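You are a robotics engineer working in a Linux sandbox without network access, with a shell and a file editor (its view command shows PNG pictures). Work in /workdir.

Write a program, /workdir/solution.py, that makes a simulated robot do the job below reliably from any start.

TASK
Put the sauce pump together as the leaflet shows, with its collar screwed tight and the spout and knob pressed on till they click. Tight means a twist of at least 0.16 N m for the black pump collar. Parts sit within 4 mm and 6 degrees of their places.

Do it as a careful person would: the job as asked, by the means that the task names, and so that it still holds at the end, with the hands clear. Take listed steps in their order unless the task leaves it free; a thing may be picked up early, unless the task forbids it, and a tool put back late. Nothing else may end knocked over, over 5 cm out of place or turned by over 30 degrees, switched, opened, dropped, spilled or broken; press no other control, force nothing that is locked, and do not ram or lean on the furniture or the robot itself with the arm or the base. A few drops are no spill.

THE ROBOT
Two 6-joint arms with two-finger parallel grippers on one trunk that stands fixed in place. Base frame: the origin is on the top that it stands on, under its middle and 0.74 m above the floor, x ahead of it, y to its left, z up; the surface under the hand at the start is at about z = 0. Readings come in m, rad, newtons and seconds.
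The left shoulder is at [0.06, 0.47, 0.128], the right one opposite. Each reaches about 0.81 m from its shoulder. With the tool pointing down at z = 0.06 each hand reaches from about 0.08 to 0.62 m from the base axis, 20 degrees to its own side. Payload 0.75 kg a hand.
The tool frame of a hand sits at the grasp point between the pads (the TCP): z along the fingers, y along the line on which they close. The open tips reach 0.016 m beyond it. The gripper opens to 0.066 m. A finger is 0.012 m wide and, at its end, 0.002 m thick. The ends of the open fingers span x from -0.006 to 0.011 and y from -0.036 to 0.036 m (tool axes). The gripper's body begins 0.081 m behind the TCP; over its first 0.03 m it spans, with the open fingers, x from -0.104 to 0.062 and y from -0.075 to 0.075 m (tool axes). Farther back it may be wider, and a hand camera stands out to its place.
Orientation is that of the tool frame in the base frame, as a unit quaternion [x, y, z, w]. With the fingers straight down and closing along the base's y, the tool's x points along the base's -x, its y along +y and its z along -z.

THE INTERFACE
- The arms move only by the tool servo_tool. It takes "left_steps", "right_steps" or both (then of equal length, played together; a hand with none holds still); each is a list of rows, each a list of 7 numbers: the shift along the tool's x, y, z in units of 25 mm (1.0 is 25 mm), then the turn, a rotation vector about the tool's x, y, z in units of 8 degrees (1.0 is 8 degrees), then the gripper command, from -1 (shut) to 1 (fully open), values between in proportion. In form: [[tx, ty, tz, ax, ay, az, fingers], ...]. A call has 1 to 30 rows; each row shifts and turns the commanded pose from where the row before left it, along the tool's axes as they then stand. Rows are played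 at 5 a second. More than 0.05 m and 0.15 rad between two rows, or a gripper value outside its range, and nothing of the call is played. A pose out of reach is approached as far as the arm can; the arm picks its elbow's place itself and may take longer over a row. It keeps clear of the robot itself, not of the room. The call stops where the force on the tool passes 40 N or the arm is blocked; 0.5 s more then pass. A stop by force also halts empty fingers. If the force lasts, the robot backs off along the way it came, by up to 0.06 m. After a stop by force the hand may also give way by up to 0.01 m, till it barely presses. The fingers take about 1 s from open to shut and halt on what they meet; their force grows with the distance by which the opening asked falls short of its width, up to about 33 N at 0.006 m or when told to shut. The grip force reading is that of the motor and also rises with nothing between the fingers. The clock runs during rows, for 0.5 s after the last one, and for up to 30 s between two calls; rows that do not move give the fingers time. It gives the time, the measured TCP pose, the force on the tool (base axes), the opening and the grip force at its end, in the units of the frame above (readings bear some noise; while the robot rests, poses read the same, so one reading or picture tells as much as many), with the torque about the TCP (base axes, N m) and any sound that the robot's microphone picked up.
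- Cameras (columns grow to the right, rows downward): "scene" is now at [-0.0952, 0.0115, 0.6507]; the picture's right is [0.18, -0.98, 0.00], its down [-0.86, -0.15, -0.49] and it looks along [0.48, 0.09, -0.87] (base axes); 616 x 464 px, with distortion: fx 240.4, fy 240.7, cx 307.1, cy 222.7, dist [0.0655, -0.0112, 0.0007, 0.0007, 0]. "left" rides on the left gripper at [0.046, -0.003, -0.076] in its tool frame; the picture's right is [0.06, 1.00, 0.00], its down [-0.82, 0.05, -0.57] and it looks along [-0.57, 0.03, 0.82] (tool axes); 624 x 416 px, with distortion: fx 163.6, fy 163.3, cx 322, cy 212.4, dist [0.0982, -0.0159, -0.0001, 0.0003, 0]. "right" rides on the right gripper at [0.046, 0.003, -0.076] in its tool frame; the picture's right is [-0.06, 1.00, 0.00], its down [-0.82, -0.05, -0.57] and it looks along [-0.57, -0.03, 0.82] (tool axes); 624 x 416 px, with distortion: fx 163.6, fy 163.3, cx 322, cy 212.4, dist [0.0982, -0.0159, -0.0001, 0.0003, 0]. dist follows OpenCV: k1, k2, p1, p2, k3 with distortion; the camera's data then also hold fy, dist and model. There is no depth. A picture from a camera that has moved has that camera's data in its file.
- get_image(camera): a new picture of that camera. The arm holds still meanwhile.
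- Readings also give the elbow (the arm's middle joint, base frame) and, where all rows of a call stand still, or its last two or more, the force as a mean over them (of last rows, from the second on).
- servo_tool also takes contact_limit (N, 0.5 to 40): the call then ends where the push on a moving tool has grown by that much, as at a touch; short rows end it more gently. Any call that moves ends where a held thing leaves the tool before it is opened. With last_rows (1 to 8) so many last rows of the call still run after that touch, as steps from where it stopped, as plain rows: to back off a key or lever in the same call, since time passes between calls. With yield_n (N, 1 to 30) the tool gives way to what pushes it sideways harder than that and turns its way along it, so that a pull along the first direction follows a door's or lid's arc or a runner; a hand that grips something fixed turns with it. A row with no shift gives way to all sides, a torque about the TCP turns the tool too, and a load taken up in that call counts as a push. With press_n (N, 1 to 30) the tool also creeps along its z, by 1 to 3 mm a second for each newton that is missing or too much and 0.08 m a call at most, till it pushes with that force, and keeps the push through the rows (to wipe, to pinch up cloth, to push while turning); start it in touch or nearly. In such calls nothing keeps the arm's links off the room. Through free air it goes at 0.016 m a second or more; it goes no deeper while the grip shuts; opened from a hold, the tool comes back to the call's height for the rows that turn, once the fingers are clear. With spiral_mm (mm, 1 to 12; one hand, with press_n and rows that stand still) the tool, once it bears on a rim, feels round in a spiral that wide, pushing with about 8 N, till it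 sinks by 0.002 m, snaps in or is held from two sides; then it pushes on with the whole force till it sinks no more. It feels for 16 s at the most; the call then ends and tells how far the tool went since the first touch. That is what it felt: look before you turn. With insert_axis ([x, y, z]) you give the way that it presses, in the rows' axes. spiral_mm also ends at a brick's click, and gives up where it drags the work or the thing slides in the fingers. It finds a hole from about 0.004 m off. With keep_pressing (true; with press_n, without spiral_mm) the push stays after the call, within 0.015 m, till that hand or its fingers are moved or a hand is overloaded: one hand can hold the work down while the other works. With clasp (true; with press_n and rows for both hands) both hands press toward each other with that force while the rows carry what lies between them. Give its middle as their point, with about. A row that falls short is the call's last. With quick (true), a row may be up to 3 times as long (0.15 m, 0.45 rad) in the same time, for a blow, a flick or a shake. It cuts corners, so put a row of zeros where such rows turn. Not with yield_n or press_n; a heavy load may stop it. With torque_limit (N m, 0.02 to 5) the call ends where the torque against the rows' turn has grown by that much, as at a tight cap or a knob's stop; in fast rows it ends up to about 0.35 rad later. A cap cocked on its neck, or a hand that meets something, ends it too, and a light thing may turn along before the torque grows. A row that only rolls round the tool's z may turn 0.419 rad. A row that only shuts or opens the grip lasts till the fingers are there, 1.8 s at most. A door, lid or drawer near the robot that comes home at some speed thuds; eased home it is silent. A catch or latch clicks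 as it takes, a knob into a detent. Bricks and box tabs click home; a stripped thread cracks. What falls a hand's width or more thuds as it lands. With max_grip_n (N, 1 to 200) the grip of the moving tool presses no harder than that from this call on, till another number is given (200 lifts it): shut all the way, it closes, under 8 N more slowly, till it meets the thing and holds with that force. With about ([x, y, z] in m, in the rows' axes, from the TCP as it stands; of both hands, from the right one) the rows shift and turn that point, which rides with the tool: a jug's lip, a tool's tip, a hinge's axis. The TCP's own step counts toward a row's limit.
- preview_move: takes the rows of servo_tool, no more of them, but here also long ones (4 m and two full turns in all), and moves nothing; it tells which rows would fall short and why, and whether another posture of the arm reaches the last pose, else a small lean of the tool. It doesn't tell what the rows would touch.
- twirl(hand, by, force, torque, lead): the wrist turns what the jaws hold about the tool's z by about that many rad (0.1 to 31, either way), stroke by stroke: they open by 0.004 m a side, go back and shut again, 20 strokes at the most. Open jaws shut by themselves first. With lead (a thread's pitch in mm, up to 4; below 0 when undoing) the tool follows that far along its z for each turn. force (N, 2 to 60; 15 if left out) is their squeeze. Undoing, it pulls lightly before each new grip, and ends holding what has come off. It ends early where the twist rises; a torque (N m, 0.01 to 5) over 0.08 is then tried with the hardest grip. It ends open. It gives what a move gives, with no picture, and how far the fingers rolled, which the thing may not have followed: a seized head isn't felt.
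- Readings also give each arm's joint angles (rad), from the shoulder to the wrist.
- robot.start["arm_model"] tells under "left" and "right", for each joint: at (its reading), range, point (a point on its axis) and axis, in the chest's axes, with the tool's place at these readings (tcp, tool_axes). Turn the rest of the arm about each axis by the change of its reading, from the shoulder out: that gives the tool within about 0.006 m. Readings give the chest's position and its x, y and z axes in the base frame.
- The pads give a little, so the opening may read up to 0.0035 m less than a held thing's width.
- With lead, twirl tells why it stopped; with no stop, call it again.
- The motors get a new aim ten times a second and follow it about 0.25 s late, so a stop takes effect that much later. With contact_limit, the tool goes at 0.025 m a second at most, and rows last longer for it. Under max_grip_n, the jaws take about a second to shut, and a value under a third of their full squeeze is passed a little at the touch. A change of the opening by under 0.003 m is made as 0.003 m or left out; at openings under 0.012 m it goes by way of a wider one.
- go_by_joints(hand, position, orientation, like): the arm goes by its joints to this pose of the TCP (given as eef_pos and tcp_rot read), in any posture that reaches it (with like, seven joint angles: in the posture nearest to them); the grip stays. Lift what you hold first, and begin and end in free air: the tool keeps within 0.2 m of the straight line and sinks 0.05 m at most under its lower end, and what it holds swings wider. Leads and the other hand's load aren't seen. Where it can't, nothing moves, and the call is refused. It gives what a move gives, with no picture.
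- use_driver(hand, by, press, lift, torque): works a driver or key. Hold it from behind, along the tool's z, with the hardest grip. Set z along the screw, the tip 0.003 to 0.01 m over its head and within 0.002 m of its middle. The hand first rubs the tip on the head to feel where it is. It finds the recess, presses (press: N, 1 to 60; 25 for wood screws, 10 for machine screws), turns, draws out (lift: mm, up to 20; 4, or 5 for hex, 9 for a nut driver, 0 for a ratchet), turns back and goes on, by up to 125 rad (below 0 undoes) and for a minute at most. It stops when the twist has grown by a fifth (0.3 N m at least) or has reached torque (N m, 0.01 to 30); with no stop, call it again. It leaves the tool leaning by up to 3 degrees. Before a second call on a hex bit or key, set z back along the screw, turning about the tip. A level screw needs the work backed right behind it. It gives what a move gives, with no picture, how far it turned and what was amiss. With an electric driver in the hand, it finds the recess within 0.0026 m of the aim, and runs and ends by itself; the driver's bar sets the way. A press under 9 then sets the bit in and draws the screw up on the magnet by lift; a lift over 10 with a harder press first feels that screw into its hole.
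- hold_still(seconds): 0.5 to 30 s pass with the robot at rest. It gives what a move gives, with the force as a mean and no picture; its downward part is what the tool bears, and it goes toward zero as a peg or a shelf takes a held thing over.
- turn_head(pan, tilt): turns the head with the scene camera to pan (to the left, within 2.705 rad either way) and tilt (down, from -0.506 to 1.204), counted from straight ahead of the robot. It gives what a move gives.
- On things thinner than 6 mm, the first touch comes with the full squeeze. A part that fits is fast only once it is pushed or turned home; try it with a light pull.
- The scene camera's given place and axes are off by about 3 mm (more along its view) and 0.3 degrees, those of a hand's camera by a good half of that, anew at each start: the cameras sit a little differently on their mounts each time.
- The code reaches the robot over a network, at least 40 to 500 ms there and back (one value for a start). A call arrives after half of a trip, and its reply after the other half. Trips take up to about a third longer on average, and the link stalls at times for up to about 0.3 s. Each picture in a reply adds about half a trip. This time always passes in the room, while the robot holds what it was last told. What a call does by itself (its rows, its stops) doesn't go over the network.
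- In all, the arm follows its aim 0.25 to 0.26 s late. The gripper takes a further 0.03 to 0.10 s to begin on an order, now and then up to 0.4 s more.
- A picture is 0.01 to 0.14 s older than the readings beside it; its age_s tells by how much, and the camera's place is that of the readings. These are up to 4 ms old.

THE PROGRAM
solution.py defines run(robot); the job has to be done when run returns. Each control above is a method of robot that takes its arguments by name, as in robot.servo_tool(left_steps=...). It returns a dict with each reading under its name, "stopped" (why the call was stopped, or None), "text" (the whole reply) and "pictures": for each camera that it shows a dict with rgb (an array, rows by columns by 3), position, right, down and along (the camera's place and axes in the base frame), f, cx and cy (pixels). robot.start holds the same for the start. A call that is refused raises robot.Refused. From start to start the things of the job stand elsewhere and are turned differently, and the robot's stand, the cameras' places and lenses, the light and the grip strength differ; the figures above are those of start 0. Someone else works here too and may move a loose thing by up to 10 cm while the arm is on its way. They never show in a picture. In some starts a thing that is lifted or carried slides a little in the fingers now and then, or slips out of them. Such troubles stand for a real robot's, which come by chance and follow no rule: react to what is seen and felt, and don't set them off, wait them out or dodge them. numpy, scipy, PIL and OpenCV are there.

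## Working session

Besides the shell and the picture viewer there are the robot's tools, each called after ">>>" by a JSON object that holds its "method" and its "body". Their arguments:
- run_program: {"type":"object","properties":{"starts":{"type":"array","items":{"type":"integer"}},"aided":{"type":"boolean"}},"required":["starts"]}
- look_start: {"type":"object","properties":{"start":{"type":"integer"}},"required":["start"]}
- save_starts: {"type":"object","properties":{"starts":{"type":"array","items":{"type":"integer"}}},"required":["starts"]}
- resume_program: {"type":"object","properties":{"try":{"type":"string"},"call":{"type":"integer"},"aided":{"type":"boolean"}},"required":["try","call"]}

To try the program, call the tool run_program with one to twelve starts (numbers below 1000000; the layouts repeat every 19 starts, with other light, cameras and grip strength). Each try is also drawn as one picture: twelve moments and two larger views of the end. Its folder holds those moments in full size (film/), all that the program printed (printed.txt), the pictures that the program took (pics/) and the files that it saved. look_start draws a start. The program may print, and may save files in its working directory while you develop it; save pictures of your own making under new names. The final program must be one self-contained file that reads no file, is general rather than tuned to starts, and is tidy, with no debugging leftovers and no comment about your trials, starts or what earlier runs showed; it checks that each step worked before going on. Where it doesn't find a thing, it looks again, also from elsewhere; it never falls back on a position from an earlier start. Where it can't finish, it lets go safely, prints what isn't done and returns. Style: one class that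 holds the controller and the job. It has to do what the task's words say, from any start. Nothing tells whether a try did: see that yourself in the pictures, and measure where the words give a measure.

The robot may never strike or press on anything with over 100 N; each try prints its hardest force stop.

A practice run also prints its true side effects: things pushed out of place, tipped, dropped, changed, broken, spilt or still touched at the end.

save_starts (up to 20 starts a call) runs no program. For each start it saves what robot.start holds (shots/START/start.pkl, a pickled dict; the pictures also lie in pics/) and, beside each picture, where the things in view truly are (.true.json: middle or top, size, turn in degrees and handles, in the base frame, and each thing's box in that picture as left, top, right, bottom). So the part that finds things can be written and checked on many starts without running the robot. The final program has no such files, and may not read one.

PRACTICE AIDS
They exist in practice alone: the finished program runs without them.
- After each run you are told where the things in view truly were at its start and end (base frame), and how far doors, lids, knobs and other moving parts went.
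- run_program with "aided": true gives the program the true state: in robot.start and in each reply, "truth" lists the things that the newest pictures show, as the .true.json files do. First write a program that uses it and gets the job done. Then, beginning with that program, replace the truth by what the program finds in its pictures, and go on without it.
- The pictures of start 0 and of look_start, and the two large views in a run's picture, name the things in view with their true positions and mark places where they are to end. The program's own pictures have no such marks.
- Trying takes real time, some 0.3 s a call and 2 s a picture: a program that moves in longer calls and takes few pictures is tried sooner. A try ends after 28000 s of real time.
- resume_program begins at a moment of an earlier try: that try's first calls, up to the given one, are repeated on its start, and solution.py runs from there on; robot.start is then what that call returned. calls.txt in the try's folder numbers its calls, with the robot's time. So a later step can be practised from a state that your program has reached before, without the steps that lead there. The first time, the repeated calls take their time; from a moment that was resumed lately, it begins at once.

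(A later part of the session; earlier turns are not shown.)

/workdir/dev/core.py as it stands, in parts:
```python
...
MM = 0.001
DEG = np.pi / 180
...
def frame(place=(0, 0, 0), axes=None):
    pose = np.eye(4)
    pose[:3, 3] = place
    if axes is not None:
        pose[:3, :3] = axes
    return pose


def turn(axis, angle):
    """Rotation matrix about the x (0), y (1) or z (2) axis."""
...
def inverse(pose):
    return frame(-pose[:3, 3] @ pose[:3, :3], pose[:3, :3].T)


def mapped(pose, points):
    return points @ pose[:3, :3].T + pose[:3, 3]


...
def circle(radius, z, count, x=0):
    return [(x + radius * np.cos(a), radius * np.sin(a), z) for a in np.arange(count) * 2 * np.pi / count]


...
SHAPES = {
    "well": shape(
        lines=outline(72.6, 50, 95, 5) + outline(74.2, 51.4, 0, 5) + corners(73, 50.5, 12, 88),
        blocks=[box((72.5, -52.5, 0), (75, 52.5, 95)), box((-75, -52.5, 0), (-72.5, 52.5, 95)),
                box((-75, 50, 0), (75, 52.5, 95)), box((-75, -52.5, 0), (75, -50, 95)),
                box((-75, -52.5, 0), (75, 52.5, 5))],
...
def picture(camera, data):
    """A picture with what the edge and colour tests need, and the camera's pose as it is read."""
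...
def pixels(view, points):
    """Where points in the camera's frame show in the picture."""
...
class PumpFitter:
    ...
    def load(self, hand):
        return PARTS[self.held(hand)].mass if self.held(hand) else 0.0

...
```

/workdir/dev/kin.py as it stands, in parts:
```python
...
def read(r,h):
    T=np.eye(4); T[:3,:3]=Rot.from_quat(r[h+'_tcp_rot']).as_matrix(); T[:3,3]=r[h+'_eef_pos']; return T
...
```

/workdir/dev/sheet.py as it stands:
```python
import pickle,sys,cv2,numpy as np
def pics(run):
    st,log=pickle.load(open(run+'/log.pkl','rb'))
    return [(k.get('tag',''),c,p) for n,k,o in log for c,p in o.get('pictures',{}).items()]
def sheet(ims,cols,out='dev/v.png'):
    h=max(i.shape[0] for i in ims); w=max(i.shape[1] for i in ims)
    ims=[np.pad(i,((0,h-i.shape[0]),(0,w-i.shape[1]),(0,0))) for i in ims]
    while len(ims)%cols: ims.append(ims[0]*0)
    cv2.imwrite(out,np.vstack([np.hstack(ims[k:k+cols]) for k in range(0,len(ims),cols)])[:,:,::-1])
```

View /workdir/dev/v.png

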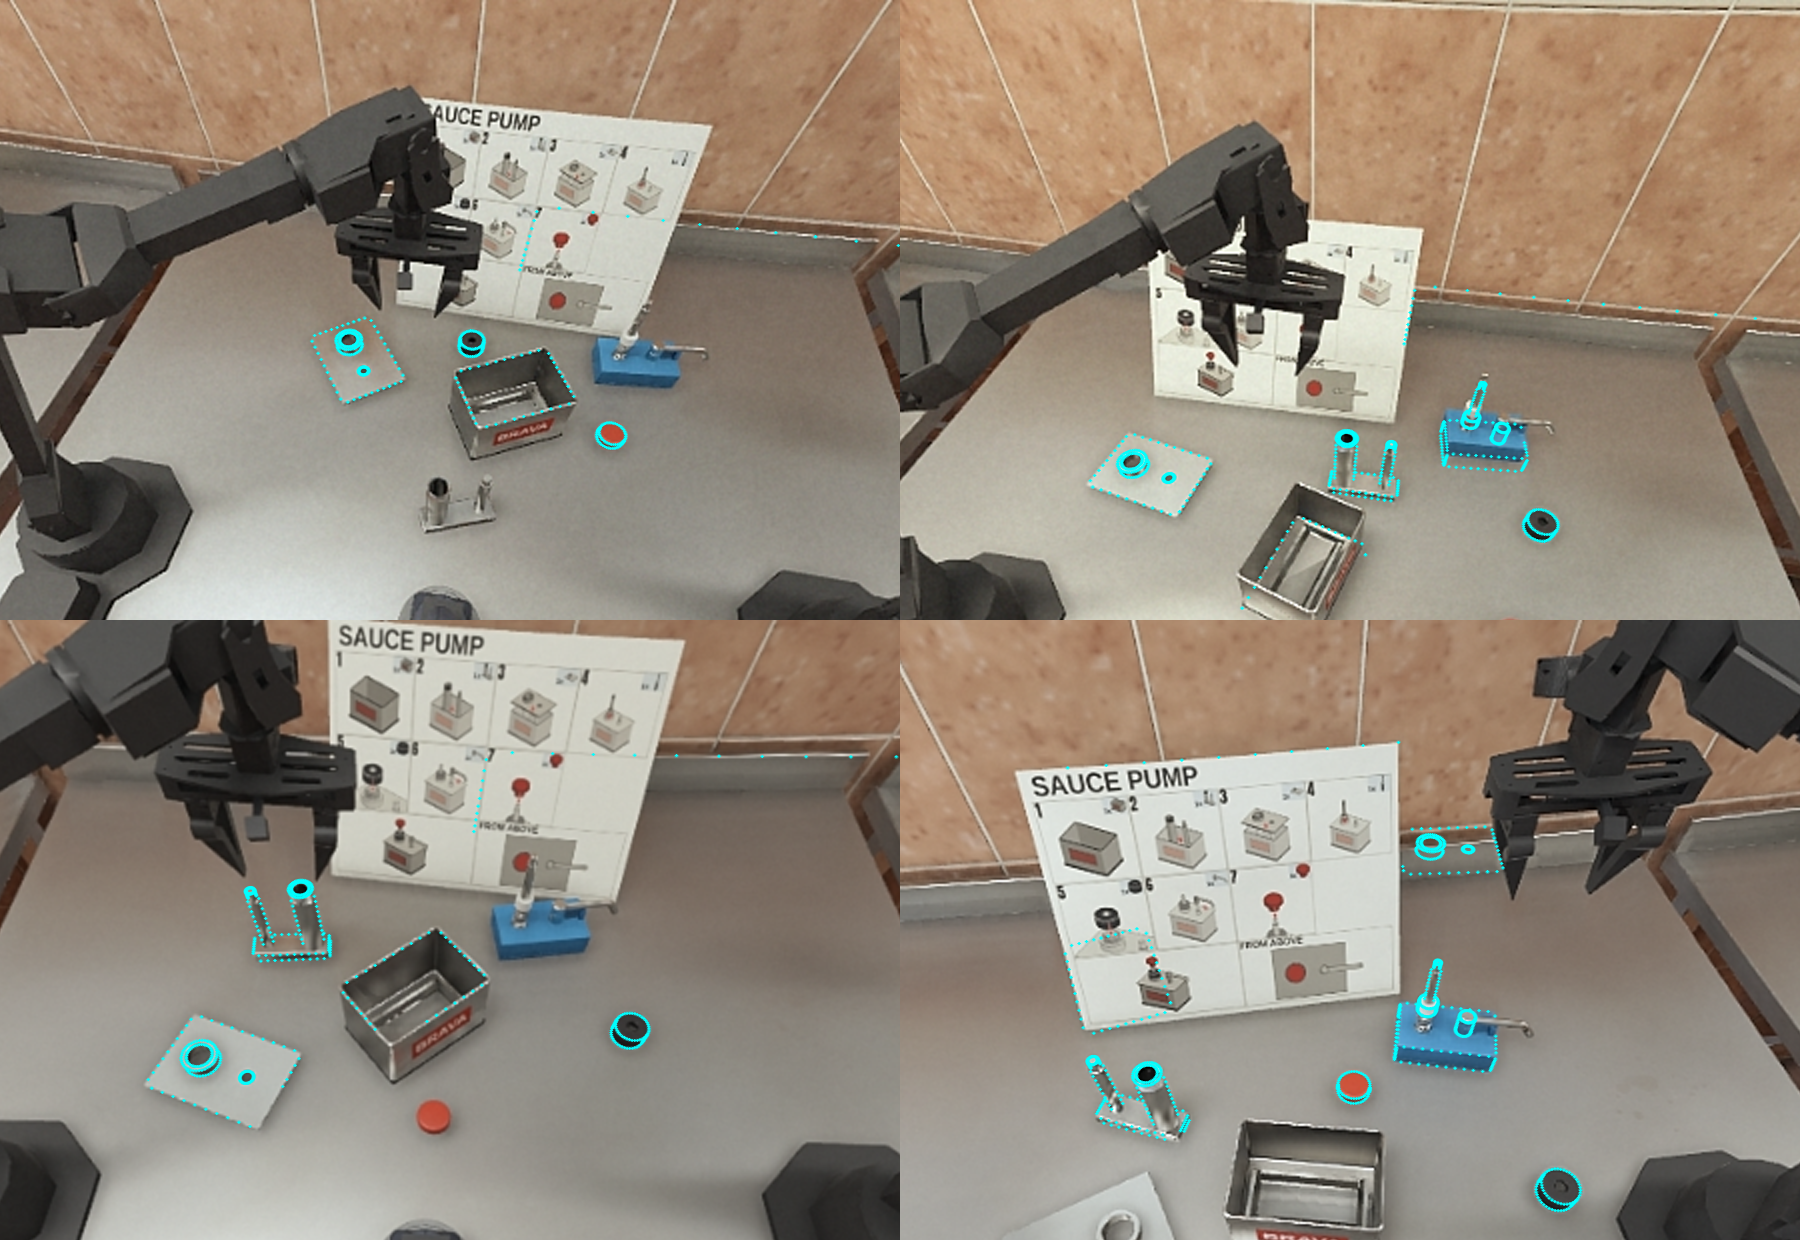

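```bash
cd /workdir && cat > dev/t2.py <<'EOF'
import sys; sys.path.insert(0,'/workdir/dev')
exec(open('/workdir/dev/core.py').read()); exec(open('/workdir/dev/tools.py').read())
from sheet import sheet
from scipy.optimize import least_squares
def view(S):
    st=pickle.load(open(f'shots/{S}/start.pkl','rb')); tr=json.load(open(f'shots/{S}/pics/000_scene.true.json'))['things']
    t=[t for t in tr if t['name']=='leaflet'][0]
    v=picture('scene',st['pictures']['scene']); return v,inverse(v.read)@frame((*t['centre'][:2],0),turn(2,t['yaw']*DEG))
obs={4:{'tl':(1016-700,770-620),'tr':(1398-700,742-620),'br':(1399-700,992-620),'bl':(1086-700,1030-620)},
     0:{'tr':(712+200,126)},13:{'tr':(1423-700,229),'br':(1395-700,423),'bl':(1154-700,396)},17:{'br':(620+200,905-620),'tr':(685+200,640-620),'bl':(332+200,874-620)}}
V={S:view(S) for S in obs}
def res(p):
    C={'tl':(-p[0],p[3],p[4]),'tr':(p[0],p[3],p[4]),'bl':(-p[0],p[1],p[2]),'br':(p[0],p[1],p[2])}
    return np.concatenate([pixels(V[S][0],mapped(V[S][1],np.array(C[k])*MM))-((np.array(u)+.5)/2-.5) for S in obs for k,u in obs[S].items()]+[[(p[2]-2)/3,(p[4]-264)/2,(p[0]-210)/2]])
r=least_squares(res,[210,-96,1,94,264]); print(r.x,r.fun.round(1))
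EOF
python3 dev/t2.py; cat dev/c1.py; python3 - <<'EOF'
import pickle
f=pickle.load(open('/workdir/runs/005_start1/fit.pkl','rb')); print(type(f),len(f)); print(f[0] if isinstance(f,list) else list(f.items())[:2])
EOF
```

```text
[211.8653 -91.6387   3.4285  61.7987 263.8218] [ 1.2  1.2  1.5 -0.1  2.4  0.6  1.2  0.5  0.4 -1.5  0.8 -0.2  0.2 -0.1  1.6 -1.  -4.  -0.5 -0.9 -0.2 -2.6 -0.8  0.5 -0.1  0.9]
import sys; sys.path.insert(0,'dev')
from vis import *; from kin import *; from sheet import sheet
try: DIM.update(json.load(open('dev/dim.json')))
except Exception: pass
S=shapes(DIM); rng=np.random.default_rng(0); R={}
for run in sys.argv[1:]:
    st,L=load(run); O=true_poses(st['truth']); res=[]; good={'left':[],'right':[]}
    for k,(c,v,l,t) in enumerate(L):
        O={**O,**true_poses(l['truth'])}
        if c=='scene' or t=='finger': continue
        Tt=read(l,c); M=inv(Tt)@v.T; mask=finger_mask(v,M,l[c+'_gripper_width'],4)
        best=[]
        for j in range(14 if len(good[c])<4 else 8):
            e=np.median(good[c],axis=0) if len(good[c])>=4 else np.zeros(6)
            if j: e=e+rng.normal(0,1,6)*np.r_[[.003]*3,[.03]*3]*(1 if len(good[c])<4 else .6)
            best.append(fit_cam(v,S,O,v.T,Tt@twist(e)@M,mask,(4,3,2,1.5,1,.8)))
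        Tc,sc,H=max(best,key=lambda b:b[1]); e=untwist(inv(Tt)@Tc@inv(M)); good[c].append(e)
        res.append(dict(k=k,c=c,Tc=Tc,O=dict(O),sc=sc,e=e,q=joints(l,c),M=M))
        print(k,c,np.round(joints(l,c),2),np.round(e[:3]*1e3,1),np.round(np.degrees(e[3:]),1),round(sc,2))
    pickle.dump(res,open(run+'/fit.pkl','wb'))
<class 'list'> 48
{'k': 1, 'c': 'left', 'Tc': array([[ 0.96014449, -0.19470742, -0.20052825,  0.41682684],
       [-0.27945621, -0.68202391, -0.67583106,  0.22685753],
       [-0.00517574,  0.70493433, -0.7092537 ,  0.31113564],
       [ 0.        ,  0.        ,  0.        ,  1.        ]]), 'O': {'well': array([[ 0.20315752, -0.97914607,  0.        ,  0.20424456],
       [ 0.97914607,  0.20315752,  0.        , -0.04258908],
       [ 0.        ,  0.        ,  1.        ,  0.        ],
       [ 0.        ,  0.        ,  0.        ,  1.        ]]), 'body': array([[-0.96179202, -0.27378113,  0.        ,  0.44047483],
       [ 0.27378113, -0.96179202,  0.        ,  0.16407982],
       [ 0.        ,  0.        ,  1.        ,  0.        ],
       [ 0.        ,  0.        ,  0.        ,  1.        ]]), 'lid': array([[-0.92590069, -0.377767  ,  0.        ,  0.17537622],
       [ 0.377767  , -0.92590069,  0.        ,  0.17452164],
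       [ 0.        ,  0.        ,  1.        ,  0.        ],
       [ 0.        ,  0.        ,  0.        ,  1.        ]]), 'plunger': array([[-0.35836792,  0.93358044,  0.        ,  0.47790425],
       [-0.93358044, -0.35836792,  0.        , -0.25502195],
       [ 0.        ,  0.        ,  1.        ,  0.006     ],
       [ 0.        ,  0.        ,  0.        ,  1.        ]]), 'collar': array([[-0.78801067,  0.61566158,  0.        ,  0.22608529],
       [-0.61566158, -0.78801067,  0.        , -0.18438856],
       [ 0.        ,  0.        ,  1.        ,  0.        ],
       [ 0.        ,  0.        ,  0.        ,  1.        ]]), 'spout': array([[-0.35754475,  0.93389601,  0.        ,  0.46033467],
       [-0.93389601, -0.35754475,  0.        , -0.302051  ],
       [ 0.        ,  0.        ,  1.        ,  0.        ],
       [ 0.        ,  0.        ,  0.        ,  1.        ]]), 'knob': array([[ 0.83867048, -0.54463918,  0.        ,  0.32467764],
       [ 0.54463918,  0.83867048,  0.        , -0.01221618],
       [ 0.        ,  0.        ,  1.        ,  0.        ],
       [ 0.        ,  0.        ,  0.        ,  1.        ]]), 'holder': array([[-0.35166555,  0.93612571,  0.        ,  0.46736591],
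       [-0.93612571, -0.35166555,  0.        , -0.28331538],
       [ 0.        ,  0.        ,  1.        ,  0.        ],
       [ 0.        ,  0.        ,  0.        ,  1.        ]])}, 'sc': np.float64(1.8452986416903119), 'e': array([-0.00372146,  0.00013709, -0.00182276, -0.0270403 ,  0.01031242,
       -0.01322647]), 'q': array([ 0.637,  0.304,  1.129,  0.18 ,  1.677, -1.272]), 'M': array([[ 6.13265130e-02, -8.17586380e-01, -5.72530846e-01,
         4.65245592e-02],
       [ 9.98117691e-01,  5.04447062e-02,  3.48770253e-02,
        -2.27964153e-03],
       [ 3.66169423e-04, -5.73592052e-01,  8.19141028e-01,
        -7.64442844e-02],
       [ 0.00000000e+00,  0.00000000e+00,  0.00000000e+00,
         1.00000000e+00]]), 'run': 'runs/005_start1', 'Tt': array([[ 0.34460606,  0.93523795, -0.08109648,  0.4005    ],
       [ 0.9211662 , -0.35352883, -0.16269666,  0.1737    ],
       [-0.18083003, -0.01863708, -0.98333776,  0.2413    ],
       [ 0.        ,  0.        ,  0.        ,  1.        ]]), 'O0': {'well': array([[ 0.20791169, -0.9781476 ,  0.        ,  0.204     ],
       [ 0.9781476 ,  0.20791169,  0.        , -0.043     ],
       [ 0.        ,  0.        ,  1.        ,  0.        ],
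       [ 0.        ,  0.        ,  0.        ,  1.        ]]), 'body': array([[-0.9612617 , -0.27563736,  0.        ,  0.44      ],
       [ 0.27563736, -0.9612617 ,  0.        ,  0.164     ],
       [ 0.        ,  0.        ,  1.        ,  0.        ],
       [ 0.        ,  0.        ,  0.        ,  1.        ]]), 'lid': array([[-0.92718385, -0.37460659,  0.        ,  0.176     ],
       [ 0.37460659, -0.92718385,  0.        ,  0.174     ],
       [ 0.        ,  0.        ,  1.        ,  0.        ],
       [ 0.        ,  0.        ,  0.        ,  1.        ]]), 'plunger': array([[-0.35836795,  0.93358043,  0.        ,  0.478     ],
       [-0.93358043, -0.35836795, -0.        , -0.255     ],
       [-0.        ,  0.        ,  1.        ,  0.006     ],
       [ 0.        ,  0.        ,  0.        ,  1.        ]]), 'collar': array([[-0.78801075,  0.61566148,  0.        ,  0.226     ],
       [-0.61566148, -0.78801075, -0.        , -0.184     ],
       [-0.        ,  0.        ,  1.        ,  0.        ],
       [ 0.        ,  0.        ,  0.        ,  1.        ]]), 'spout': array([[-0.35836795,  0.93358043,  0.        ,  0.4604388 ],
       [-0.93358043, -0.35836795,  0.        , -0.30199073],
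       [ 0.        ,  0.        ,  1.        ,  0.        ],
       [ 0.        ,  0.        ,  0.        ,  1.        ]]), 'knob': array([[ 0.83867057, -0.54463904,  0.        ,  0.325     ],
       [ 0.54463904,  0.83867057,  0.        , -0.012     ],
       [ 0.        ,  0.        ,  1.        ,  0.        ],
       [ 0.        ,  0.        ,  0.        ,  1.        ]]), 'holder': array([[-0.35836795,  0.93358043,  0.        ,  0.467     ],
       [-0.93358043, -0.35836795, -0.        , -0.283     ],
       [-0.        ,  0.        ,  1.        ,  0.        ],
       [ 0.        ,  0.        ,  0.        ,  1.        ]])}, 'id': {'well': ('runs/005_start1', 'well', (np.float64(0.2), np.float64(-0.04))), 'body': ('runs/005_start1', 'body', (np.float64(0.44), np.float64(0.16))), 'lid': ('runs/005_start1', 'lid', (np.float64(0.18), np.float64(0.17))), 'plunger': ('runs/005_start1', 'plunger', (np.float64(0.48), np.float64(-0.26))), 'collar': ('runs/005_start1', 'collar', (np.float64(0.23), np.float64(-0.18))), 'spout': ('runs/005_start1', 'spout', (np.float64(0.46), np.float64(-0.3))), 'knob': ('runs/005_start1', 'knob', (np.float64(0.32), np.float64(-0.01))), 'holder': ('runs/005_start1', 'holder', (np.float64(0.47), np.float64(-0.28)))}, 'H': array([[ 59555190.77520673, -11280829.93247255,    464167.77128651,
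          2900420.1235631 ,  19307581.4655767 ,   6483823.50773643],
       [-11280829.93247254,  66298681.24012065,  27797507.12529329,
        -22608919.21332237,  -3465808.38822773,  -4232221.50128904],
       [   464167.77128651,  27797507.12529328,  30682327.034363  ,
        -10115598.82827717,   1667532.03554557,    565359.48830524],
       [  2900420.1235631 , -22608919.21332237, -10115598.82827717,
          8286427.98499838,    542304.29568009,   1235037.47155227],
       [ 19307581.4655767 ,  -3465808.38822773,   1667532.03554557,
           542304.29568009,   7400760.37519769,   1481983.68928747],
       [  6483823.50773643,  -4232221.50128904,    565359.48830524,
          1235037.47155227,   1481983.68928747,   2545618.75620529]])}
```

```bash
cd /workdir && cat > dev/t3.py <<'EOF'
import sys; sys.path.insert(0,'/workdir/dev')
exec(open('/workdir/dev/core.py').read()); exec(open('/workdir/dev/tools.py').read())
from sheet import sheet
def data():
    for run in ('runs/005_start1','runs/005_start16'):
        st,log=pickle.load(open(run+'/log.pkl','rb')); P=[(c,p) for n,k,o in log for c,p in o.get('pictures',{}).items()]
        for r in pickle.load(open(run+'/fit.pkl','rb')):
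            c,p=P[r['k']]; yield run,r,picture(c,p),st
if __name__=='__main__':
  out=[]
  for run,r,v,st in data():
    I=inverse(r['Tc']); L=mapped(I,np.array([(-.02,0,z) for z in (0,.1,.2,.3,.4)]))
    u=pixels(v,L); n=((L[:,2]>.03)&(np.hypot(L[:,0],L[:,1])<1.9*L[:,2])&(u[:,0]>0)&(u[:,0]<624)&(u[:,1]>0)&(u[:,1]<400)&((u[:,1]<200)|(abs(u[:,0]-320)<100))).sum()
    im=cv2.resize(v.rgb.astype(np.uint8),None,fx=1.5,fy=1.5,interpolation=cv2.INTER_CUBIC)
    for x,lo,hi,rad in SHAPES['stand'].drums:
        for z in(lo,hi):
            L=mapped(I,np.array(circle(rad,z,40,x)))
            for q in pixels(v,L[(L[:,2]>.03)&(np.hypot(L[:,0],L[:,1])<2.1*L[:,2])]): cv2.circle(im,tuple(int(a) for a in q*1.5),1,(0,255,0),-1)
    out.append((n,abs(r['Tc'][1,3]),im,r['Tc'][:3,3]))
  out.sort(key=lambda a:(-a[0],-a[1])); print([(a[0],a[3]) for a in out[:4]]); sheet([a[2] for a in out[:4]],2)
EOF
python3 dev/t3.py
```

```text
[(np.int64(5), array([0.3377, 0.0814, 0.2274])), (np.int64(4), array([ 0.3244, -0.1382,  0.2563])), (np.int64(4), array([ 0.3465, -0.1331,  0.2548])), (np.int64(3), array([ 0.3027, -0.1195,  0.2478]))]
```

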